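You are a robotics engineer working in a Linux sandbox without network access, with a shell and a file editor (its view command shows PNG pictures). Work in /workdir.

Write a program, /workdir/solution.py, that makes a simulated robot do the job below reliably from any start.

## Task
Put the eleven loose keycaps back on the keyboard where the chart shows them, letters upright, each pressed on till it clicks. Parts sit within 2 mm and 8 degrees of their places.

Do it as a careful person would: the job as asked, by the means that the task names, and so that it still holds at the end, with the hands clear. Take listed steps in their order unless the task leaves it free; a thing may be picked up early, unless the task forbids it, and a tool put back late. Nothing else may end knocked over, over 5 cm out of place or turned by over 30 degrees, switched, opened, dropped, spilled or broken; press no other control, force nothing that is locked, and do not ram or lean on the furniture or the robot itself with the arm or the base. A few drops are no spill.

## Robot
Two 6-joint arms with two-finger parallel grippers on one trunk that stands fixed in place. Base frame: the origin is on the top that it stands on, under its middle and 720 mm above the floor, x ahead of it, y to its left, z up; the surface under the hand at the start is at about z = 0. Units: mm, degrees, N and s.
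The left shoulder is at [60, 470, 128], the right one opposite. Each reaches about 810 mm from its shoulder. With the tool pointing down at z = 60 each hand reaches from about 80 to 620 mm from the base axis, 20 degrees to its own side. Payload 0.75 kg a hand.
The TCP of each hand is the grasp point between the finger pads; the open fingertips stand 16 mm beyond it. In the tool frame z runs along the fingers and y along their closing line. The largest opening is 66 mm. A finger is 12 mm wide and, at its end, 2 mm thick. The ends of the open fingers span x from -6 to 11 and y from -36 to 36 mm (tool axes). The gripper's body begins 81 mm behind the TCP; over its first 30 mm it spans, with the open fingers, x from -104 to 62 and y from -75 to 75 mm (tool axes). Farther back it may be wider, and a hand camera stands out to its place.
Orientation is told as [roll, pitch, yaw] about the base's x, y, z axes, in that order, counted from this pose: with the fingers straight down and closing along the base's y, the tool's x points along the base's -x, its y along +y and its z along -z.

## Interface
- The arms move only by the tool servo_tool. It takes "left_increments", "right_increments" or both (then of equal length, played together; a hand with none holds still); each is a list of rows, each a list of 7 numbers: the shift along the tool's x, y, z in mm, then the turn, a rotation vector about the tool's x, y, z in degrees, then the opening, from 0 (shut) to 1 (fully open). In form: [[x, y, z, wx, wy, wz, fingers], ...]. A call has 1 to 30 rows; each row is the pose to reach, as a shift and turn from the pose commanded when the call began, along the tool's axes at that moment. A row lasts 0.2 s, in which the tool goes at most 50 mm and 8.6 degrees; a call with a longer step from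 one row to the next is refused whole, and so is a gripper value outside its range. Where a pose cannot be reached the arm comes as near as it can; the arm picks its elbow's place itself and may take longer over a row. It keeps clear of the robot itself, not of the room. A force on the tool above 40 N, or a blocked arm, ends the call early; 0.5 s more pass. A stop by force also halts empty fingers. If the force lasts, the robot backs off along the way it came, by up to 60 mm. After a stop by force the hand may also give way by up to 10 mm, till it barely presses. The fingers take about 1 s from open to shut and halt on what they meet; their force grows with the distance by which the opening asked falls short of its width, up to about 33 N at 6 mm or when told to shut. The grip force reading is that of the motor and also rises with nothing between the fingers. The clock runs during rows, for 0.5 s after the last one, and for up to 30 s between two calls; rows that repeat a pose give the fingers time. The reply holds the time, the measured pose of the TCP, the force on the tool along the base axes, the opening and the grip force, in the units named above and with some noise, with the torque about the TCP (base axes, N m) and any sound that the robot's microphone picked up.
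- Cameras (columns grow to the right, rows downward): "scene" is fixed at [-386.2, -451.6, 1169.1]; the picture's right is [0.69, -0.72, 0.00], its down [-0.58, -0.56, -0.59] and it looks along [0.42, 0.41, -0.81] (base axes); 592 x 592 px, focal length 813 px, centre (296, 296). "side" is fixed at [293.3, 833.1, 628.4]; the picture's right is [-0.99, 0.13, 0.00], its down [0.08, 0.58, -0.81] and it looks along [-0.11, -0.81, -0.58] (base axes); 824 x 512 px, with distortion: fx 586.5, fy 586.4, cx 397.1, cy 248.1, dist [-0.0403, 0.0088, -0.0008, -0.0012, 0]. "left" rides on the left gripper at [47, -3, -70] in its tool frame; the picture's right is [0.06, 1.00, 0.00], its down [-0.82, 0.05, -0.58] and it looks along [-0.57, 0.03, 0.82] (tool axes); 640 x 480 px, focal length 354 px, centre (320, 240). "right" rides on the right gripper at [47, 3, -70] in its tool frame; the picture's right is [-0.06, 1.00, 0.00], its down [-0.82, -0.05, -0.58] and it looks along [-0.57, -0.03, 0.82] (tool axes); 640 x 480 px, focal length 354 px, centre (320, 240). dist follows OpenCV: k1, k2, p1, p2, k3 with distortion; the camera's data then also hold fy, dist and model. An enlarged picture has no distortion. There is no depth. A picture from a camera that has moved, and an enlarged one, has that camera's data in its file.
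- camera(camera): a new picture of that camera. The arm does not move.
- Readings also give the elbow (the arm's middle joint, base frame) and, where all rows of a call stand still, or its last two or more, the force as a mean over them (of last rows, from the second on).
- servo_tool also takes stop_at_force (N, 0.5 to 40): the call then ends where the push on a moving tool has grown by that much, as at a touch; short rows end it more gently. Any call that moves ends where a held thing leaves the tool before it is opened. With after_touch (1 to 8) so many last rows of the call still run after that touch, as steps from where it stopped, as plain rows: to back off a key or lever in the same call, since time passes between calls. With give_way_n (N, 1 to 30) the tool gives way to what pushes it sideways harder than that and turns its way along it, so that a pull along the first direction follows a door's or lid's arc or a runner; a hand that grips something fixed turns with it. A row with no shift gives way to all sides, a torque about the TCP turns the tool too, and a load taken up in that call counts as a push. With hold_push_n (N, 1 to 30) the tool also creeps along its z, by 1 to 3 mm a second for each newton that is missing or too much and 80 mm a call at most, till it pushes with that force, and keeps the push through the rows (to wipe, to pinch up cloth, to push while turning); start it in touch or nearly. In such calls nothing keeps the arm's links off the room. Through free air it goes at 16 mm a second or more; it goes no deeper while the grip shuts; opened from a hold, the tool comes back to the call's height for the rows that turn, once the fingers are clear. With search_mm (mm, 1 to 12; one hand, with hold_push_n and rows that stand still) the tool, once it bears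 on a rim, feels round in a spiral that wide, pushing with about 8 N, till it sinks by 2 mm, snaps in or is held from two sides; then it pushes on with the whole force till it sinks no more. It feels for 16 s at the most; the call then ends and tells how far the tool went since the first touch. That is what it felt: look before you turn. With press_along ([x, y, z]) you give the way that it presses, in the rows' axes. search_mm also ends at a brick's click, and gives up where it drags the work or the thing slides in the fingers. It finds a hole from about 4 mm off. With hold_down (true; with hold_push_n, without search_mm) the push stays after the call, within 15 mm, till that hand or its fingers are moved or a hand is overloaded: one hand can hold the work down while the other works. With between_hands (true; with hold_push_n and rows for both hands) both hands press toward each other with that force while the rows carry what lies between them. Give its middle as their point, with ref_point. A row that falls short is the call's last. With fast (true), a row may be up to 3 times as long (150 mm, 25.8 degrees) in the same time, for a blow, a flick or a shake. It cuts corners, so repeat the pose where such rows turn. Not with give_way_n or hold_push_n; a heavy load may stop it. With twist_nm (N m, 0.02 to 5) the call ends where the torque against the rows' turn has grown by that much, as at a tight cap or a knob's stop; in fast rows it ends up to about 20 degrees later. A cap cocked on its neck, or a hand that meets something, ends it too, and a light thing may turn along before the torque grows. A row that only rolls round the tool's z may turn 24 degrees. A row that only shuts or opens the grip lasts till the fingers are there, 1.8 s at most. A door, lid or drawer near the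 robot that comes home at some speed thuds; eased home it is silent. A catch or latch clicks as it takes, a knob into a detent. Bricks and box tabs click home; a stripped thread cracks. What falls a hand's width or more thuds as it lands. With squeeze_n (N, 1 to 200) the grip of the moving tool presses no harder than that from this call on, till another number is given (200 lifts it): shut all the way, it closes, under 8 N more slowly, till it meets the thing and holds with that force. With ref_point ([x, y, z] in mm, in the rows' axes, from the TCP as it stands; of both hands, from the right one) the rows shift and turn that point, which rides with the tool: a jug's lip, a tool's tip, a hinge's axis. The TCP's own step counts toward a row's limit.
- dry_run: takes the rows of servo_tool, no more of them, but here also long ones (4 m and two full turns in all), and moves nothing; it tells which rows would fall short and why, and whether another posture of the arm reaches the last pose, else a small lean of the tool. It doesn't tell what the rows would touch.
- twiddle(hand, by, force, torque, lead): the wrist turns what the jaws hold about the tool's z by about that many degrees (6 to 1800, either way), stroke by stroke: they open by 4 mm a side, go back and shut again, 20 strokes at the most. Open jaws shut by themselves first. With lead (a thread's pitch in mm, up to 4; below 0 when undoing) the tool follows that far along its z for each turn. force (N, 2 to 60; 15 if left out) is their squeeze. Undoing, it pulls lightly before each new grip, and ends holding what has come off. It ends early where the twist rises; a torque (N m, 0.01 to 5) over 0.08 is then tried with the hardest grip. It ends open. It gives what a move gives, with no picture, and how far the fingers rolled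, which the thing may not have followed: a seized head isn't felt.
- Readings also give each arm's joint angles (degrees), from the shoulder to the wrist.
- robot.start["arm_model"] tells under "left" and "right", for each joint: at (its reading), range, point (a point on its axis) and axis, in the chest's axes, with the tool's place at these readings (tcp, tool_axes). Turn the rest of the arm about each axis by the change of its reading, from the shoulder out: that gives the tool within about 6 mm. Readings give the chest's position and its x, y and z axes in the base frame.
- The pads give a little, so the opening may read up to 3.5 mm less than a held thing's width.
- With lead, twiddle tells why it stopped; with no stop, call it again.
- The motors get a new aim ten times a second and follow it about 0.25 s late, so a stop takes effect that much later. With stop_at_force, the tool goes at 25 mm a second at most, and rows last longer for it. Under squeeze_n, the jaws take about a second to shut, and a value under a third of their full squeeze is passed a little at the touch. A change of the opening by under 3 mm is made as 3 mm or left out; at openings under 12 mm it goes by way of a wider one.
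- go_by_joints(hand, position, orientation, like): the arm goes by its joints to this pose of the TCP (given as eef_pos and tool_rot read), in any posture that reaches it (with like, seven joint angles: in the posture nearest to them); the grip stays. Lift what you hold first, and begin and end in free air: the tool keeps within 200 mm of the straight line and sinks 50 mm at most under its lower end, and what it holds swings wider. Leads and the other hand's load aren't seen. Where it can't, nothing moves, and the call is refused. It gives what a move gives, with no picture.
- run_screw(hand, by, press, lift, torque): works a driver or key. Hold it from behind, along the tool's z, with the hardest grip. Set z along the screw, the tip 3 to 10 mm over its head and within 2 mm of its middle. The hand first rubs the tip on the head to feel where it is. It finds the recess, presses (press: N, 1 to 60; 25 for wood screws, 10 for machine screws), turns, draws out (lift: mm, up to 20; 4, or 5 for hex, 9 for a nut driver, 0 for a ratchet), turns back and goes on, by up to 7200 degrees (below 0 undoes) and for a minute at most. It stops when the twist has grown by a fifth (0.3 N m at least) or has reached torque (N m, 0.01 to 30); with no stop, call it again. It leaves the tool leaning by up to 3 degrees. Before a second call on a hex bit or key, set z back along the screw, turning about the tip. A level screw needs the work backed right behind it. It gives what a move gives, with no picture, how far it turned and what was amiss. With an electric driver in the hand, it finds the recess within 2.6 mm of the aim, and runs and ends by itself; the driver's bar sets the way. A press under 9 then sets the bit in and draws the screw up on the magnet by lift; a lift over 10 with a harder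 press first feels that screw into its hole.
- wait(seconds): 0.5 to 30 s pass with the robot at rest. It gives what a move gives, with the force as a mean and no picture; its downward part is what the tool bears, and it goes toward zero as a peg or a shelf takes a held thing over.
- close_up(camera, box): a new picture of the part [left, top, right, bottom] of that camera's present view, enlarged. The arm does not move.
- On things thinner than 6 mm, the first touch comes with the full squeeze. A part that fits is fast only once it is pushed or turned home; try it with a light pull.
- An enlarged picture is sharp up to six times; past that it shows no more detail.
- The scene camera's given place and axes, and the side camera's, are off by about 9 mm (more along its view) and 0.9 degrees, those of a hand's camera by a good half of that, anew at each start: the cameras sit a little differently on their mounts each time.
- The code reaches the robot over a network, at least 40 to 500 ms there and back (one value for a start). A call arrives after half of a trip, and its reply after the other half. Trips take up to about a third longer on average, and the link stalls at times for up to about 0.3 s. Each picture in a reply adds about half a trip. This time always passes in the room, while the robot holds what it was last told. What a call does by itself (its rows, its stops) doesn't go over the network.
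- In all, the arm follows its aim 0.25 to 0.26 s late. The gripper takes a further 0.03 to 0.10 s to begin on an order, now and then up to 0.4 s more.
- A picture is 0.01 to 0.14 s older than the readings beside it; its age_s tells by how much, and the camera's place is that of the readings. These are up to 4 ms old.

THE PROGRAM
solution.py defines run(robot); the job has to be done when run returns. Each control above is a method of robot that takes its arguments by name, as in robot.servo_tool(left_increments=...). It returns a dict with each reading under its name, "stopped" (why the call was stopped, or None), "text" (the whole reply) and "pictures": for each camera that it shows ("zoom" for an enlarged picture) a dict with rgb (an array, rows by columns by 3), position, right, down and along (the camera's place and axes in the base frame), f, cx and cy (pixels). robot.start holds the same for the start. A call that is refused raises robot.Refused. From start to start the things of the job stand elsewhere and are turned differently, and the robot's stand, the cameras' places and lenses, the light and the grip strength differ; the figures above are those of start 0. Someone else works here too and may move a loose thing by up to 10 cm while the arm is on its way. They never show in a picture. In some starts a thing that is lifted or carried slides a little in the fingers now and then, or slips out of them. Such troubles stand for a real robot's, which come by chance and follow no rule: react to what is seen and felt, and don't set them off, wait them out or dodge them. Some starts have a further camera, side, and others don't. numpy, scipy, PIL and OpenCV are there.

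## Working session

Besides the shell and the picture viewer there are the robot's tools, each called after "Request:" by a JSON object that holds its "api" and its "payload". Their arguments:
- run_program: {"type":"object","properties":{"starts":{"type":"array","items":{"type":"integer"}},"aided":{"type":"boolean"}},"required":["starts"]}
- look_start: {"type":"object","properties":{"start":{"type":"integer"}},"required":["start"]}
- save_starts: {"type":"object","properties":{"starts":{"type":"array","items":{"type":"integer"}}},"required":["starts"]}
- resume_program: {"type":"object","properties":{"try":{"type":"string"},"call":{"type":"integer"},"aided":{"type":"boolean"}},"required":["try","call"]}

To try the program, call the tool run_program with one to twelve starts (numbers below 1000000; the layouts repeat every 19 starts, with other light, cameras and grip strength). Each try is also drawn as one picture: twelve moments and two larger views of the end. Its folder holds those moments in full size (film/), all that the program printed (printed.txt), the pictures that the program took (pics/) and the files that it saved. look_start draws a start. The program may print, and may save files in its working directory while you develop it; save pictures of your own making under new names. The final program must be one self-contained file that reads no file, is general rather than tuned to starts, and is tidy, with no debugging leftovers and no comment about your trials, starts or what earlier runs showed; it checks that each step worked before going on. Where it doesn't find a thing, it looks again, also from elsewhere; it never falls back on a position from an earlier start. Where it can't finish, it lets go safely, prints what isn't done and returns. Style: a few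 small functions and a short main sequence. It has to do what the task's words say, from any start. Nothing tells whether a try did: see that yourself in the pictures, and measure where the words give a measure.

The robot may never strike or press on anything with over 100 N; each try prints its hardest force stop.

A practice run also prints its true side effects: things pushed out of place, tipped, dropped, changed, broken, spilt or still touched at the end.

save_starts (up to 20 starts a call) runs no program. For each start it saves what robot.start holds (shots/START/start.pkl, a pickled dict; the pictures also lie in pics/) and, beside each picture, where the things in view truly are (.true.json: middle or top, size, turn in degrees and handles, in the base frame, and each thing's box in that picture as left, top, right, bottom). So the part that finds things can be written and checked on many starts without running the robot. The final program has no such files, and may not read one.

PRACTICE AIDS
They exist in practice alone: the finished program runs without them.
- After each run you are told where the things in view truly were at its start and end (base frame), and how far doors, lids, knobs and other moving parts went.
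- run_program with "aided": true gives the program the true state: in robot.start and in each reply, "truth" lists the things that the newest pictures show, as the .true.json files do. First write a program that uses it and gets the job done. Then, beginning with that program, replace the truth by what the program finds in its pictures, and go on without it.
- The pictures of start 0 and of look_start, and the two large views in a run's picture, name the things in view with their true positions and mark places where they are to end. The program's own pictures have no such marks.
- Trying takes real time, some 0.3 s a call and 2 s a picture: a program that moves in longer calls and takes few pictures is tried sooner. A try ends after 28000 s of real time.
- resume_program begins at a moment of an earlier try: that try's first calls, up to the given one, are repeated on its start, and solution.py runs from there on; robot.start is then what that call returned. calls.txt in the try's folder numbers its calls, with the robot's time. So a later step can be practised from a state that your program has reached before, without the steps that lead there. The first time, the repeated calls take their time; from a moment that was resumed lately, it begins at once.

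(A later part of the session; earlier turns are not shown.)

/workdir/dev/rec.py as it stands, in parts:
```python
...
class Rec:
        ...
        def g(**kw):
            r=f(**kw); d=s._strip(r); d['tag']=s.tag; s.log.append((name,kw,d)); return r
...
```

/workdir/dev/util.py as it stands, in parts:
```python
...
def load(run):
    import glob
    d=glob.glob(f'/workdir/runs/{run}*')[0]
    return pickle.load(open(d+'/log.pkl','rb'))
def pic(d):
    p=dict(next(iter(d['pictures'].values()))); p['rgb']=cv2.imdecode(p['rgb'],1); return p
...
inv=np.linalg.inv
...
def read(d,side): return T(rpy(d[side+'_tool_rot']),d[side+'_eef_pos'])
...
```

View /tmp/a.png

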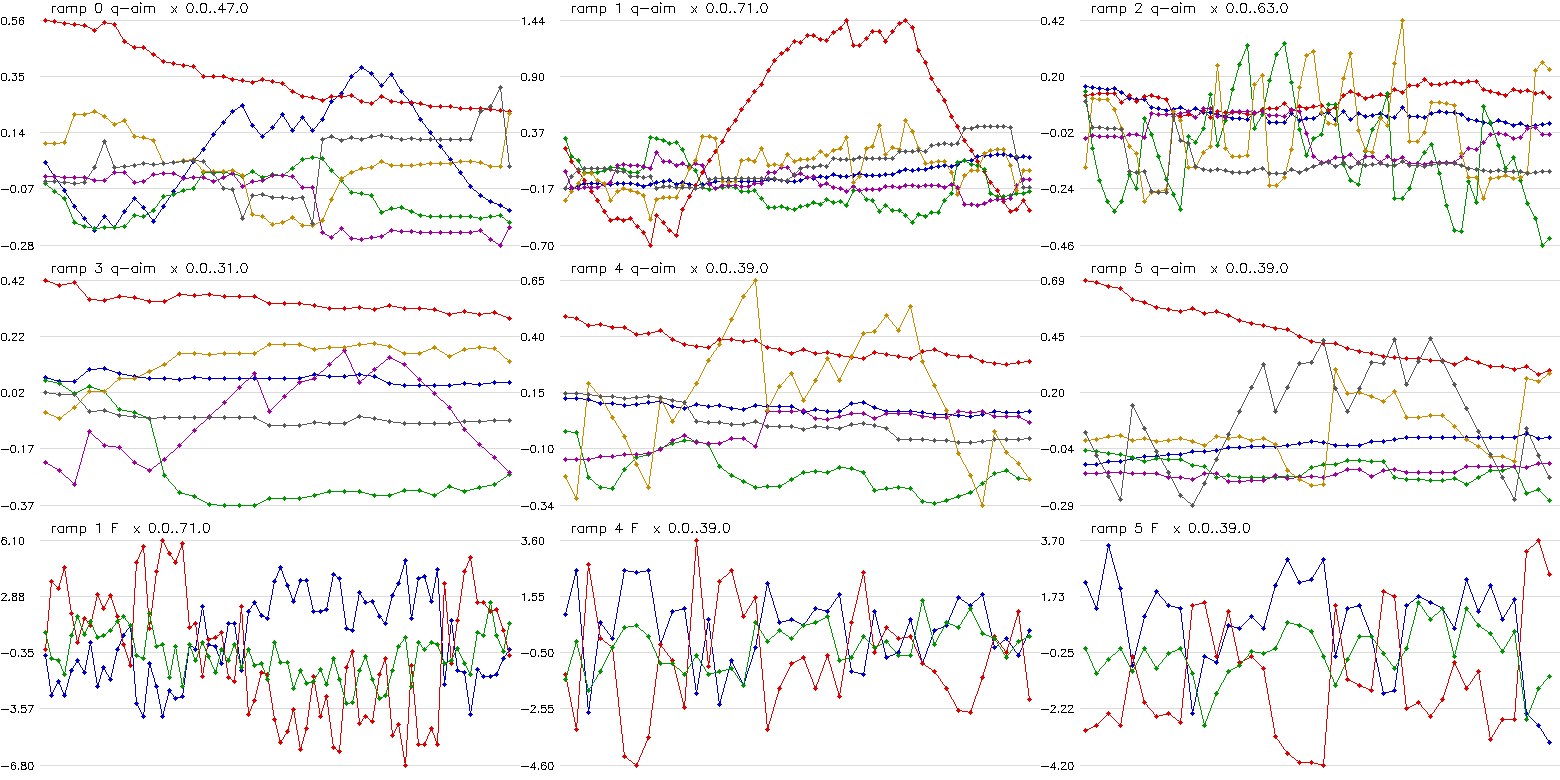

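```bash
cd /workdir/dev; cat > a_geom.py <<'EOF'
import cv2
import numpy as np
from numpy.linalg import inv, norm
from scipy.ndimage import gaussian_filter, map_coordinates, maximum_filter
from scipy.optimize import least_squares, linear_sum_assignment
from scipy.spatial.transform import Rotation


class Trouble(Exception):
    """A step did not work."""


# ---------------------------------------------------------------- poses

def pose(shift=(0, 0, 0), turn=(0, 0, 0)):
    """A 4 x 4 pose from a shift in mm and a rotation vector in degrees."""
    m = np.eye(4)
    m[:3, :3] = cv2.Rodrigues(np.radians(np.array(turn, float)))[0]
    m[:3, 3] = shift
    return m


def parts(m):
    """The shift and the rotation vector of a pose, as six numbers."""
    return np.r_[m[:3, 3], Rotation.from_matrix(m[:3, :3]).as_rotvec(degrees=True)]


def frame(axes, origin):
    return pose(origin, Rotation.from_matrix(np.transpose(axes)).as_rotvec(degrees=True))


def carry(m, points):
    return np.asarray(points, float) @ m[:3, :3].T + m[:3, 3]


def nudged(m, change):
    return m @ pose(change[:3], change[3:6])


def heading(m):
    """How far a pose is turned about the vertical, judged by its y axis."""
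    return np.degrees(np.arctan2(-m[0, 1], m[1, 1]))


def flat(place, yaw=0.0):
    """The pose of a thing that lies on the table."""
    return pose([place[0], place[1], 0], (0, 0, yaw))


DOWN = pose(turn=(0, 180, 0))
WORLD = np.eye(4)


def hand_at(place, yaw=0.0, pitch=0.0):
    """A tool pose with the fingers down, or leaning by pitch about their closing line."""
    return pose(place, (0, 0, yaw)) @ pose(turn=(0, pitch, 0)) @ DOWN


def lifted(m, height):
    return pose([0, 0, height]) @ m


# ---------------------------------------------------------------- shapes

def ring(half, radius, z):
    """The outline of a square with round corners."""
    angle = np.radians(np.add.outer([0, 90, 180, 270], np.linspace(0, 90, 4))).ravel()
    corner = np.repeat([[1, 1], [-1, 1], [-1, -1], [1, -1]], 4, axis=0) * (half - radius)
    return np.c_[corner + radius * np.c_[np.cos(angle), np.sin(angle)], np.full(16, z)]


# A cap's frame is in the middle of its rim, with y toward the top of its letter.
CAP = np.r_[ring(9.1, 1.0, 0), ring(7.3, 1.55, 9.15)]
CAP_HEIGHT = 9.5
LEGEND = np.array([-1.34, 1.39, CAP_HEIGHT])

# The keyboard's frame is on the table under its middle, turned like its caps.
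GRID = np.array([[first + i - 7.5, 2 - row] for row, (first, count)
                 in enumerate([(1.5, 10), (2, 10), (2.25, 9), (2.75, 7)]) for i in range(count)])
PITCH, SEAT, SLIDER = 19.05, 22.25, 22.0
SEATS = np.c_[GRID * PITCH, np.full(len(GRID), SEAT)]

# The outline of a finger as the hand's camera sees it, in the tool frame with the jaws shut.
TIP = 16.0
FINGER = np.array([[14.1, 24.8, -34], [5.03, 1.44, TIP], [5.03, -0.12, TIP],
                   [-5.03, -0.12, TIP], [-22.5, 4.7, -34]])
EOF
cat > b_view.py <<'EOF'


# ---------------------------------------------------------------- pictures

class View:
    """A picture and the pose of its camera."""

    def __init__(self, picture, camera=None):
        self.rgb = picture["rgb"].astype(np.float32)
        self.grey = self.rgb.mean(2)
        self.size = np.array(self.grey.shape[::-1])
        self.f, self.centre = picture["f"], np.array([picture["cx"], picture["cy"]]) - 0.5
        told = frame([picture[k] for k in ("right", "down", "along")], picture["position"])
        self.camera = told if camera is None else camera
        self.smooth = cv2.GaussianBlur(self.rgb, (0, 0), 0.8)
        self.slopes = np.gradient(cv2.GaussianBlur(np.log(self.grey + 20), (0, 0), 1.5), axis=(1, 0))

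    def project(self, thing, points):
        p = carry(inv(self.camera) @ thing, points)
        return p[..., :2] / np.maximum(p[..., 2:], 1) * self.f + self.centre

    def onto(self, thing, pixels, z):
        """Where pixels lie on the plane at height z of a thing's frame."""
        camera = inv(thing) @ self.camera
        slopes = (np.reshape(pixels, (-1, 2)) - self.centre) / self.f
        rays = np.c_[slopes, np.ones(len(slopes))] @ camera[:3, :3].T
        return camera[:3, 3] + rays * ((z - camera[2, 3]) / np.minimum(rays[:, 2], -1e-3))[:, None]

    def scale(self, thing):
        """Pixels per mm at a thing."""
        return self.f / max((inv(self.camera) @ thing)[2, 3], 30)

    def shows(self, pixels, margin=3):
        return ((pixels >= margin) & (pixels < self.size - 1 - margin)).all(-1)

    def slide(self, thing, point, pixels, nearer=0.0):
        """The thing moved so that its point shows some pixels farther on and lies nearer."""
        p = carry(inv(self.camera) @ thing, point)
        goal = np.r_[p[:2] / p[2] + np.asarray(pixels) / self.f, 1] * (p[2] - nearer)
        return pose(self.camera[:3, :3] @ (goal - p)) @ thing


def legends(view, stroke):
    """The hulls, in pixels, of the dark marks that lie wholly on a light ground."""
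    size = int(stroke) | 1
    grey = cv2.GaussianBlur(view.grey, (0, 0), 0.6)
    ground = cv2.morphologyEx(grey, cv2.MORPH_CLOSE, np.ones((size, size)))
    ink = 1 - grey / np.maximum(ground, 1)
    count, labels, stats, _ = cv2.connectedComponentsWithStats(np.uint8((ink > 0.22) & (ground > 70)))
    found = []
    for i in range(1, count):
        x, y, w, h, area = stats[i]
        if area < 8 or max(w, h) > 6 * size or not view.shows(np.array([[x, y], [x + w, y + h]])).all():
            continue
        box = np.s_[y - 3:y + h + 3, x - 3:x + w + 3]
        near = cv2.dilate(np.uint8(labels[box] == i), np.ones((3, 3)))
        rim = grey[box][cv2.dilate(near, np.ones((3, 3))) > near]
        if rim.min() > 0.6 * np.median(rim):
            fine = cv2.resize(ink[box] * near, None, fx=5, fy=5, interpolation=cv2.INTER_CUBIC)
            hull = cv2.convexHull(cv2.findNonZero(np.uint8(fine > 0.45 * fine.max())))[:, 0]
            found.append((hull - 2) / 5 + (x - 3, y - 3))
    return found


def letter_boxes(view, hulls, thing, z, least=4.2, most=8.3):
    """The middles and sizes of those marks that are as large as a letter, on a plane of a thing."""
    boxes = [(p.min(0) / 2 + p.max(0) / 2, np.ptp(p, axis=0)) for p in (view.onto(thing, h, z) for h in hulls)]
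    return [(middle, size) for middle, size in boxes if least < size.max() < most]


def strew(corners, step):
    """Points along a line of 3-D corners, and the way the line runs at each."""
    legs = np.diff(corners, axis=0)
    ends = np.r_[0, np.cumsum(norm(legs, axis=1))]
    at = np.arange(step / 2, ends[-1], step)
    leg = np.searchsorted(ends, at) - 1
    ways = legs[leg] / norm(legs[leg], axis=1)[:, None]
    return corners[leg] + ways * (at - ends[leg])[:, None], ways


def normals(view, thing, points, ways):
    """The pixels of an outline, and the way across it at each."""
    pixels = view.project(thing, points)
    along = view.project(thing, points + 0.1 * ways) - pixels
    return pixels, along[:, ::-1] * [1, -1] / (norm(along, axis=1)[:, None] + 1e-9)


def find_edges(view, pixels, across, reach):
    """For each pixel, how far across the sharpest change of colour lies, and how sharp it is."""
    steps = np.arange(-reach - 2, reach + 2.01, 0.5)
    x, y = (pixels[:, None] + steps[:, None] * across[:, None]).transpose(2, 0, 1)
    colours = [map_coordinates(view.smooth[..., c], [y, x], order=1, mode="nearest") for c in range(3)]
    change = 2 * norm(np.diff(colours, axis=2), axis=0)
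    middle = steps[1:] - 0.25
    peak = (change * np.exp(-0.5 * (middle / (reach + 1)) ** 2))[:, 4:-4].argmax(1) + 4
    top = change[np.arange(len(peak)), peak]
    weight = np.maximum(change - top[:, None] / 2, 0) * (abs(middle - middle[peak][:, None]) < 3)
    return weight @ middle / (weight.sum(1) + 1e-9), top


def best_shift(view, thing, outline, reach, sign):
    """The shift in pixels that lays an outline best on the picture's edges, and its score."""
    pixels, across = normals(view, thing, *outline)
    pad = int(reach) + 1
    gx, gy = (np.pad(g, pad) for g in view.slopes)
    strength = np.hypot(gx, gy) + 0.025
    score = np.zeros((2 * pad + 1, 2 * pad + 1), np.float32)
    seen = view.shows(pixels, 0)
    for (x, y), (nx, ny) in zip(np.round(pixels[seen]).astype(int), across[seen] * sign):
        box = np.s_[y:y + 2 * pad + 1, x:x + 2 * pad + 1]
        slope = gx[box] * nx + gy[box] * ny
        score += np.maximum(slope, -0.6 * slope) / strength[box]
    y, x = np.unravel_index(score.argmax(), score.shape)
    return np.array([x, y]) - pad, score.max() / len(pixels)


def fit_outline(view, guess, outline, slack, reaches, hidden=None):
    """Moves a thing till its outline lies on the picture's edges; also tells what share of it does."""
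    thing, change = guess, np.zeros(6)
    for reach in reaches:
        points, ways = outline(thing)
        pixels, across = normals(view, thing, points, ways)
        seen = view.shows(pixels)
        if hidden is not None:
            seen[seen] = hidden[pixels[seen, 1].astype(int), pixels[seen, 0].astype(int)] == 0
        if seen.sum() < 20:
            return guess, 0.0
        points, pixels, across = points[seen], pixels[seen], across[seen]
        offset, strength = find_edges(view, pixels, across, reach)
        edges, weight = pixels + across * offset[:, None], np.minimum(strength / 12, 1)

        def miss(v):
            return ((view.project(nudged(guess, v), points) - edges) * across).sum(1)

        change = least_squares(lambda v: np.r_[miss(v) * weight, 2 * v / slack], change,
                               loss="soft_l1", f_scale=max(0.5, reach / 6)).x
        thing = nudged(guess, change)
    return thing, np.mean((abs(miss(change)) < 1.3) & (strength > 3))
EOF
cat > c_find.py <<'EOF'


# ---------------------------------------------------------------- fingers

def fingers(gap):
    return [(FINGER + [0, gap / 2, 0]) * [1, side, 1] for side in (1, -1)]


def finger_mask(view, tool, gap, margin):
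    """The part of a picture that the fingers cover, widened by some mm."""
    mask = np.zeros(view.grey.shape, np.uint8)
    for finger in fingers(gap):
        corners = view.project(tool, finger)
        corners[[0, -1]] += 3 * (corners[[0, -1]] - corners[[1, -2]])
        cv2.fillPoly(mask, [np.int32(corners)], 1)
    size = 2 * int(margin * view.scale(tool)) + 1
    return cv2.dilate(mask, np.ones((size, size)))


def find_fingers(view, tool, gap):
    """The true pose of the tool in a picture of its own camera, and how well its fingers fit."""
    one, other = fingers(gap)
    points, ways = map(np.concatenate, zip(strew(one, 0.7), strew(other[::-1], 0.7)))
    points, ways = points[points[:, 2] > -12], ways[points[:, 2] > -12]
    tries = [view.slide(tool, [0, 0, TIP], (0, 0), nearer) for nearer in range(-30, 31, 2)]
    shifts, scores = zip(*[best_shift(view, t, (points[::4], ways[::4]), 70, -1) for t in tries])
    best = np.argmax(scores)
    guess = view.slide(tries[best], [0, 0, TIP], shifts[best])
    return fit_outline(view, guess, lambda _: (points, ways), [9, 9, 9, 0.4, 0.1, 0.4], [7, 4, 2, 2])


# ---------------------------------------------------------------- keyboard

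def key_marks(view, board, hulls):
    """The letters and the bare red sliders near the keyboard: pixels, and offsets from their seats."""
    marks = [(view.project(board, middle), LEGEND)
             for middle, _ in letter_boxes(view, hulls, board, SEAT + CAP_HEIGHT)]
    rgb = view.smooth
    red = rgb[..., 0] - rgb[..., 1:].mean(2)
    count, labels, stats, _ = cv2.connectedComponentsWithStats(np.uint8((red > 25) & (red > 0.48 * rgb[..., 0])))
    for i in np.flatnonzero((stats[:, 4] > 10) & (stats[:, 4] < 5000)):
        x, y, w, h, _ = stats[i]
        hull = cv2.convexHull(cv2.findNonZero(np.uint8(labels[y:y + h, x:x + w] == i)))[:, 0] + (x, y)
        points = view.onto(board, hull, SLIDER)
        if (abs(np.ptp(points[:, :2], axis=0) - 7) < 2.2).all():
            marks.append((view.project(board, points.min(0) / 2 + points.max(0) / 2), [0, 0, SLIDER - SEAT]))
    pixels, offsets = (np.reshape([m[i] for m in marks], (-1, n)) for i, n in ((0, 2), (1, 3)))
    return pixels, offsets


def mark_places(view, board, pixels, offsets):
    return (view.onto(board, pixels, SEAT + offsets[:, 2]) - offsets)[:, :2]


def nearest(places, model, within):
    """Pairs of a place and a point of the model that lie within some distance of each other."""
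    if len(places) == 0:
        return np.zeros((2, 0), int)
    gaps = norm(places[:, None] - model, axis=2)
    best = gaps.argmin(0)
    paired = np.flatnonzero(gaps[best, range(len(model))] < within)
    return best[paired], paired


def grid_guesses(places, model, reach, turns, scales, keep):
    """The likeliest ways (matrix and shift) to lay places on a model of keys."""
    guesses, bins = [], np.arange(-reach - 1, reach + 2, 2)
    for turn in turns:
        for scale in scales:
            matrix = pose(turn=(0, 0, turn))[:2, :2] * scale
            shifts = (model[:, None] - places @ matrix.T).reshape(-1, 2)
            votes = gaussian_filter(np.histogram2d(*shifts.T, bins=(bins, bins))[0], 1.2, mode="constant")
            peaks = np.argwhere((votes == maximum_filter(votes, 5)) & (votes > 0.8 * votes.max()))
            guesses += [(votes[i, j], matrix, bins[[i, j]] + 1) for i, j in peaks]
    return [g[1:] for g in sorted(guesses, key=lambda g: -g[0])[:keep]]


def fit_keyboard(view, board, hulls, pairs, marks):
    """Refines the keyboard's pose from marks paired with keys."""
    guess, change = board, np.zeros(6)
    for within in (4, 2.5, 1.2, 0.8):
        (pixels, offsets), (seen, keys) = marks, pairs
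        if len(keys) < 6:
            return None
        weight = np.where(offsets[seen, 2:] > 0, 1, 0.4)

        def miss(v):
            return (view.project(nudged(guess, v), SEATS[keys] + offsets[seen]) - pixels[seen]) * weight

        change = least_squares(lambda v: np.r_[miss(v).ravel(), v / [200, 200, 30, 3, 3, 30]], change,
                               loss="soft_l1", f_scale=0.5).x
        board = nudged(guess, change)
        marks = key_marks(view, board, hulls) if within == 2.5 else marks
        pairs = nearest(mark_places(view, board, *marks), SEATS[:, :2], within)
    return board, marks, pairs


def find_keyboard(view, board, reach=8):
    """The keyboard's pose, found near a guess; which keys show a letter; which a bare slider."""
    hulls = legends(view, max(7, 2.6 * view.f / (view.camera[2, 3] - SEAT)))
    marks = key_marks(view, board, hulls)
    places, model, wide = mark_places(view, board, *marks), SEATS[:, :2], reach > PITCH / 2
    turns, scales = (range(-30, 31, 3), (0.88, 0.94, 1, 1.06, 1.13)) if wide else ((-2, 0, 2), (0.97, 1, 1.03))
    fits = [fit_keyboard(view, board, hulls, nearest(places @ matrix.T + shift, model, 5), marks)
            for matrix, shift in grid_guesses(places, model, reach, turns, scales, 4 if wide else 1)]
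    if not any(fits):
        return None
    board, marks, (seen, keys) = max(filter(None, fits), key=lambda fit: len(fit[2][1]))
    if wide:
        places = mark_places(view, board, *marks)
        steps = np.unique(np.round(model[:, None] - model, 3).reshape(-1, 2), axis=0)
        counts = np.array([len(nearest(places + step, model, 1.2)[1]) for step in steps])
        first, second = np.argsort(-counts)[:2]
        if counts[first] < max(counts[second] + 2, 18):
            return None
        board = board @ flat(-steps[first])
        board, marks, (seen, keys) = fit_keyboard(view, board, hulls, nearest(places + steps[first], model, 1.2), marks)
    lettered = marks[1][seen, 2] > 0
    return board, set(keys[lettered]), set(keys[~lettered])


# ---------------------------------------------------------------- caps

def cap_outline(view, cap, step=0.5):
    hull = cv2.convexHull(np.float32(view.project(cap, CAP)), returnPoints=False)[:, 0]
    return strew(CAP[np.r_[hull, hull[0]]], step)


def find_cap(view, cap, reach, turns=(0,), hidden=None):
    """The pose of a cap within some mm of a guess, and how well its outline fits."""
    scale = view.scale(cap)
    if reach > 1:
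        nearer = (0,) if reach < 4 else (-0.06, 0, 0.06)
        tries = [view.slide(cap @ flat((0, 0), t), [0, 0, 0], (0, 0), n * view.f / scale) for t in turns for n in nearer]
        shifts, scores = zip(*[best_shift(view, t, cap_outline(view, t, 2), reach * scale, -1) for t in tries])
        cap = view.slide(tries[np.argmax(scores)], [0, 0, 0], shifts[np.argmax(scores)])
    reaches = np.maximum(np.array([1.1, 0.7, 0.35, 0.25]) * scale, 2)
    return fit_outline(view, cap, lambda c: cap_outline(view, c), [9, 9, 9, 0.3, 0.3, 9], reaches, hidden)


def legend_place(view, cap):
    """Where the middle of a cap's letter lies in the cap's frame, or None."""
    boxes = letter_boxes(view, legends(view, 2.6 * view.scale(cap)), cap, CAP_HEIGHT)
    middles = [middle for middle, _ in boxes if norm(middle[:2]) < 4]
    return middles[0] if len(middles) == 1 else None
EOF
cat > t4.py <<'EOF'
import util,pickle,sys,time
for f in ('a_geom','b_view','c_find'): exec(open(f+'.py').read())
for run in ('004_start5','004_start17'):
    L=util.load(run); c=[t for t in L[0][2]['truth'] if t['name']=='keyboard'][0]['centre']; kb=flat(c,-90); t=time.time(); o=[]
    for n,k,d in L:
        if n=='camera':
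            v=View(util.pic(d)); r=find_keyboard(v,flat([c[0]-70,c[1]-50],-90),150)
            o.append('-' if r is None else f"{len(r[1])}/{len(r[2])}:{norm(parts(inv(kb)@r[0])[:2]):.0f}"+('' if r[2]<={10,12,13,15,19,20,23,24,27,31,33} else '!!'))
    print(run,' '.join(o),(time.time()-t)/len(o))
out,off,zt=pickle.load(open('/tmp/ba.pkl','rb'))
for p,M in out[::2]:
    v=View(p,pose([2,-3,2],[.3,.3,.5])@inv(M)); r=find_keyboard(v,WORLD); e=inv(v.camera)@r[0]; print(len(r[1]),len(r[2]),parts(inv(M)@e),end='; ')
L=util.load('003')
for n,k,d in L:
    if n=='close_up' and d['tag']=='cap':
        v=View(util.pic(d)); t=time.time(); c,q=find_cap(v,flat([215,353]),14,range(0,90,8)); print('\n',parts(c),q,legend_place(v,c),time.time()-t,end='')
EOF
python3 t4.py
```

```text
004_start5 - - 24/9:3 - - - - - 25/5:8 - - - 25/9:5 24/0:15 25/9:2 23/1:13 - 25/2:6 - 25/2:10 - 21/0:6 - - - - - - - - - - - - - - - - - - - - 25/5:23 - 0.44272067871960724
004_start17 - - 24/9:18 - - - - - 24/7:21 19/2:23 - - 25/9:20 25/2:22 25/9:18 - - 25/2:24 - 23/4:20 - - 23/11:20 - - - 19/11:16 - - - - - - - 21/7:20 - 22/5:20 - - - - - - - 0.44298348101702606
22 11 [-0.   -0.07 -0.   -0.17  0.03 -0.04]; 16 9 [ 0.02  0.05 -0.07 -0.06 -0.02 -0.05]; 19 9 [ 0.   -0.02 -0.   -0.14 -0.01 -0.05]; 11 4 [-0.1  -0.08  0.   -0.21  0.14  0.06]; 13 2 [ 0.01  0.25 -0.17 -0.04  0.   -0.03]; 15 0 [-0.01  0.23 -0.07 -0.03  0.02 -0.02]; 14 9 [-0.14  0.03 -0.21 -0.09  0.13 -0.03]; 12 7 [-0.3  -0.02 -0.48  0.04  0.24 -0.07]; 13 7 [ 0.12 -0.12 -0.01 -0.29 -0.15 -0.08]; 11 7 [ 0.15 -0.03 -0.19  0.   -0.04 -0.02]; 15 7 [-0.09  0.01 -0.16 -0.16  0.13  0.01]; 14 7 [ 0.05 -0.07 -0.02 -0.21 -0.04 -0.07]; 
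 [214.1  347.99   7.22  -2.55  -1.09  64.72] 0.976878612716763 [1.31 0.74 9.5 ] 2.084313154220581
 [215.18 348.06   7.38  -0.81  -0.48  64.71] 0.8597560975609756 [1.38 0.96 9.5 ] 2.0947678089141846
 [216.55 349.04   7.04   1.09  -2.43  64.7 ] 1.0 [1.56 1.12 9.5 ] 1.8445734977722168
 [216.17 350.93   7.59   1.77   1.22  64.6 ] 0.9827586206896551 [1.26 1.39 9.5 ] 2.166121006011963
 [215.9  351.13   7.4    1.76   1.09  64.57] 0.9710982658959537 [1.29 1.39 9.5 ] 2.1018974781036377
 [216.18 351.14   7.22   1.49   1.03  64.55] 0.9479768786127167 [1.3  1.38 9.5 ] 2.169785261154175
 [217.94 349.9    5.99  -0.04  -0.14  64.55] 0.8630952380952381 [1.3  1.28 9.5 ] 2.6468043327331543
```

```bash
cd /workdir; ls; ls dev; cat dev/a_geom.py dev/b_view.py
```

```text
dev
pics
runs
shots
solution.py
start0
a_geom.py
b_view.py
base.py
c1.py
c2.py
c_find.py
core0.py
e1.py
f1.py
f2.py
j1.py
j2.py
j3.py
kb1.py
kb2.py
kb3.py
leg.py
m1.py
mont.py
plot.py
rec.py
t1.py
t2.py
t3.py
t4.py
util.py
vis0.py
vis1.py
x1.py
x2.py
import cv2
import numpy as np
from numpy.linalg import inv, norm
from scipy.ndimage import gaussian_filter, map_coordinates, maximum_filter
from scipy.optimize import least_squares, linear_sum_assignment
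from scipy.spatial.transform import Rotation


class Trouble(Exception):
    """A step did not work."""


# ---------------------------------------------------------------- poses

def pose(shift=(0, 0, 0), turn=(0, 0, 0)):
    """A 4 x 4 pose from a shift in mm and a rotation vector in degrees."""
    m = np.eye(4)
    m[:3, :3] = cv2.Rodrigues(np.radians(np.array(turn, float)))[0]
    m[:3, 3] = shift
    return m


def parts(m):
    """The shift and the rotation vector of a pose, as six numbers."""
    return np.r_[m[:3, 3], Rotation.from_matrix(m[:3, :3]).as_rotvec(degrees=True)]


def frame(axes, origin):
    return pose(origin, Rotation.from_matrix(np.transpose(axes)).as_rotvec(degrees=True))


def carry(m, points):
    return np.asarray(points, float) @ m[:3, :3].T + m[:3, 3]


def nudged(m, change):
    return m @ pose(change[:3], change[3:6])


def heading(m):
    """How far a pose is turned about the vertical, judged by its y axis."""
    return np.degrees(np.arctan2(-m[0, 1], m[1, 1]))


def flat(place, yaw=0.0):
    """The pose of a thing that lies on the table."""
    return pose([place[0], place[1], 0], (0, 0, yaw))


DOWN = pose(turn=(0, 180, 0))
WORLD = np.eye(4)


def hand_at(place, yaw=0.0, pitch=0.0):
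    """A tool pose with the fingers down, or leaning by pitch about their closing line."""
    return pose(place, (0, 0, yaw)) @ pose(turn=(0, pitch, 0)) @ DOWN


def lifted(m, height):
    return pose([0, 0, height]) @ m


# ---------------------------------------------------------------- shapes

def ring(half, radius, z):
    """The outline of a square with round corners."""
    angle = np.radians(np.add.outer([0, 90, 180, 270], np.linspace(0, 90, 4))).ravel()
    corner = np.repeat([[1, 1], [-1, 1], [-1, -1], [1, -1]], 4, axis=0) * (half - radius)
    return np.c_[corner + radius * np.c_[np.cos(angle), np.sin(angle)], np.full(16, z)]


# A cap's frame is in the middle of its rim, with y toward the top of its letter.
CAP = np.r_[ring(9.1, 1.0, 0), ring(7.3, 1.55, 9.15)]
CAP_HEIGHT = 9.5
LEGEND = np.array([-1.34, 1.39, CAP_HEIGHT])

# The keyboard's frame is on the table under its middle, turned like its caps.
GRID = np.array([[first + i - 7.5, 2 - row] for row, (first, count)
                 in enumerate([(1.5, 10), (2, 10), (2.25, 9), (2.75, 7)]) for i in range(count)])
PITCH, SEAT, SLIDER = 19.05, 22.25, 22.0
SEATS = np.c_[GRID * PITCH, np.full(len(GRID), SEAT)]

# The outline of a finger as the hand's camera sees it, in the tool frame with the jaws shut.
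TIP = 16.0
FINGER = np.array([[14.1, 24.8, -34], [5.03, 1.44, TIP], [5.03, -0.12, TIP],
                   [-5.03, -0.12, TIP], [-22.5, 4.7, -34]])


# ---------------------------------------------------------------- pictures

class View:
    """A picture and the pose of its camera."""

    def __init__(self, picture, camera=None):
        self.rgb = picture["rgb"].astype(np.float32)
        self.grey = self.rgb.mean(2)
        self.size = np.array(self.grey.shape[::-1])
        self.f, self.centre = picture["f"], np.array([picture["cx"], picture["cy"]]) - 0.5
        told = frame([picture[k] for k in ("right", "down", "along")], picture["position"])
        self.camera = told if camera is None else camera
        self.smooth = cv2.GaussianBlur(self.rgb, (0, 0), 0.8)
        self.slopes = np.gradient(cv2.GaussianBlur(np.log(self.grey + 20), (0, 0), 1.5), axis=(1, 0))

    def project(self, thing, points):
        p = carry(inv(self.camera) @ thing, points)
        return p[..., :2] / np.maximum(p[..., 2:], 1) * self.f + self.centre

    def onto(self, thing, pixels, z):
        """Where pixels lie on the plane at height z of a thing's frame."""
        camera = inv(thing) @ self.camera
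        slopes = (np.reshape(pixels, (-1, 2)) - self.centre) / self.f
        rays = np.c_[slopes, np.ones(len(slopes))] @ camera[:3, :3].T
        return camera[:3, 3] + rays * ((z - camera[2, 3]) / np.minimum(rays[:, 2], -1e-3))[:, None]

    def scale(self, thing):
        """Pixels per mm at a thing."""
        return self.f / max((inv(self.camera) @ thing)[2, 3], 30)

    def shows(self, pixels, margin=3):
        return ((pixels >= margin) & (pixels < self.size - 1 - margin)).all(-1)

    def slide(self, thing, point, pixels, nearer=0.0):
        """The thing moved so that its point shows some pixels farther on and lies nearer."""
        p = carry(inv(self.camera) @ thing, point)
        goal = np.r_[p[:2] / p[2] + np.asarray(pixels) / self.f, 1] * (p[2] - nearer)
        return pose(self.camera[:3, :3] @ (goal - p)) @ thing


def legends(view, stroke):
    """The hulls, in pixels, of the dark marks that lie wholly on a light ground."""
    size = int(stroke) | 1
    grey = cv2.GaussianBlur(view.grey, (0, 0), 0.6)
    ground = cv2.morphologyEx(grey, cv2.MORPH_CLOSE, np.ones((size, size)))
    ink = 1 - grey / np.maximum(ground, 1)
    count, labels, stats, _ = cv2.connectedComponentsWithStats(np.uint8((ink > 0.22) & (ground > 70)))
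    found = []
    for i in range(1, count):
        x, y, w, h, area = stats[i]
        if area < 8 or max(w, h) > 6 * size or not view.shows(np.array([[x, y], [x + w, y + h]])).all():
            continue
        box = np.s_[y - 3:y + h + 3, x - 3:x + w + 3]
        near = cv2.dilate(np.uint8(labels[box] == i), np.ones((3, 3)))
        rim = grey[box][cv2.dilate(near, np.ones((3, 3))) > near]
        if rim.min() > 0.6 * np.median(rim):
            fine = cv2.resize(ink[box] * near, None, fx=5, fy=5, interpolation=cv2.INTER_CUBIC)
            hull = cv2.convexHull(cv2.findNonZero(np.uint8(fine > 0.45 * fine.max())))[:, 0]
            found.append((hull - 2) / 5 + (x - 3, y - 3))
    return found


def letter_boxes(view, hulls, thing, z, least=4.2, most=8.3):
    """The middles and sizes of those marks that are as large as a letter, on a plane of a thing."""
    boxes = [(p.min(0) / 2 + p.max(0) / 2, np.ptp(p, axis=0)) for p in (view.onto(thing, h, z) for h in hulls)]
    return [(middle, size) for middle, size in boxes if least < size.max() < most]


def strew(corners, step):
    """Points along a line of 3-D corners, and the way the line runs at each."""
    legs = np.diff(corners, axis=0)
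    ends = np.r_[0, np.cumsum(norm(legs, axis=1))]
    at = np.arange(step / 2, ends[-1], step)
    leg = np.searchsorted(ends, at) - 1
    ways = legs[leg] / norm(legs[leg], axis=1)[:, None]
    return corners[leg] + ways * (at - ends[leg])[:, None], ways


def normals(view, thing, points, ways):
    """The pixels of an outline, and the way across it at each."""
    pixels = view.project(thing, points)
    along = view.project(thing, points + 0.1 * ways) - pixels
    return pixels, along[:, ::-1] * [1, -1] / (norm(along, axis=1)[:, None] + 1e-9)


def find_edges(view, pixels, across, reach):
    """For each pixel, how far across the sharpest change of colour lies, and how sharp it is."""
    steps = np.arange(-reach - 2, reach + 2.01, 0.5)
    x, y = (pixels[:, None] + steps[:, None] * across[:, None]).transpose(2, 0, 1)
    colours = [map_coordinates(view.smooth[..., c], [y, x], order=1, mode="nearest") for c in range(3)]
    change = 2 * norm(np.diff(colours, axis=2), axis=0)
    middle = steps[1:] - 0.25
    peak = (change * np.exp(-0.5 * (middle / (reach + 1)) ** 2))[:, 4:-4].argmax(1) + 4
    top = change[np.arange(len(peak)), peak]
    weight = np.maximum(change - top[:, None] / 2, 0) * (abs(middle - middle[peak][:, None]) < 3)
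    return weight @ middle / (weight.sum(1) + 1e-9), top


def best_shift(view, thing, outline, reach, sign):
    """The shift in pixels that lays an outline best on the picture's edges, and its score."""
    pixels, across = normals(view, thing, *outline)
    pad = int(reach) + 1
    gx, gy = (np.pad(g, pad) for g in view.slopes)
    strength = np.hypot(gx, gy) + 0.025
    score = np.zeros((2 * pad + 1, 2 * pad + 1), np.float32)
    seen = view.shows(pixels, 0)
    for (x, y), (nx, ny) in zip(np.round(pixels[seen]).astype(int), across[seen] * sign):
        box = np.s_[y:y + 2 * pad + 1, x:x + 2 * pad + 1]
        slope = gx[box] * nx + gy[box] * ny
        score += np.maximum(slope, -0.6 * slope) / strength[box]
    y, x = np.unravel_index(score.argmax(), score.shape)
    return np.array([x, y]) - pad, score.max() / len(pixels)


def fit_outline(view, guess, outline, slack, reaches, hidden=None):
    """Moves a thing till its outline lies on the picture's edges; also tells what share of it does."""
    thing, change = guess, np.zeros(6)
    for reach in reaches:
        points, ways = outline(thing)
        pixels, across = normals(view, thing, points, ways)
        seen = view.shows(pixels)
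        if hidden is not None:
            seen[seen] = hidden[pixels[seen, 1].astype(int), pixels[seen, 0].astype(int)] == 0
        if seen.sum() < 20:
            return guess, 0.0
        points, pixels, across = points[seen], pixels[seen], across[seen]
        offset, strength = find_edges(view, pixels, across, reach)
        edges, weight = pixels + across * offset[:, None], np.minimum(strength / 12, 1)

        def miss(v):
            return ((view.project(nudged(guess, v), points) - edges) * across).sum(1)

        change = least_squares(lambda v: np.r_[miss(v) * weight, 2 * v / slack], change,
                               loss="soft_l1", f_scale=max(0.5, reach / 6)).x
        thing = nudged(guess, change)
    return thing, np.mean((abs(miss(change)) < 1.3) & (strength > 3))
```

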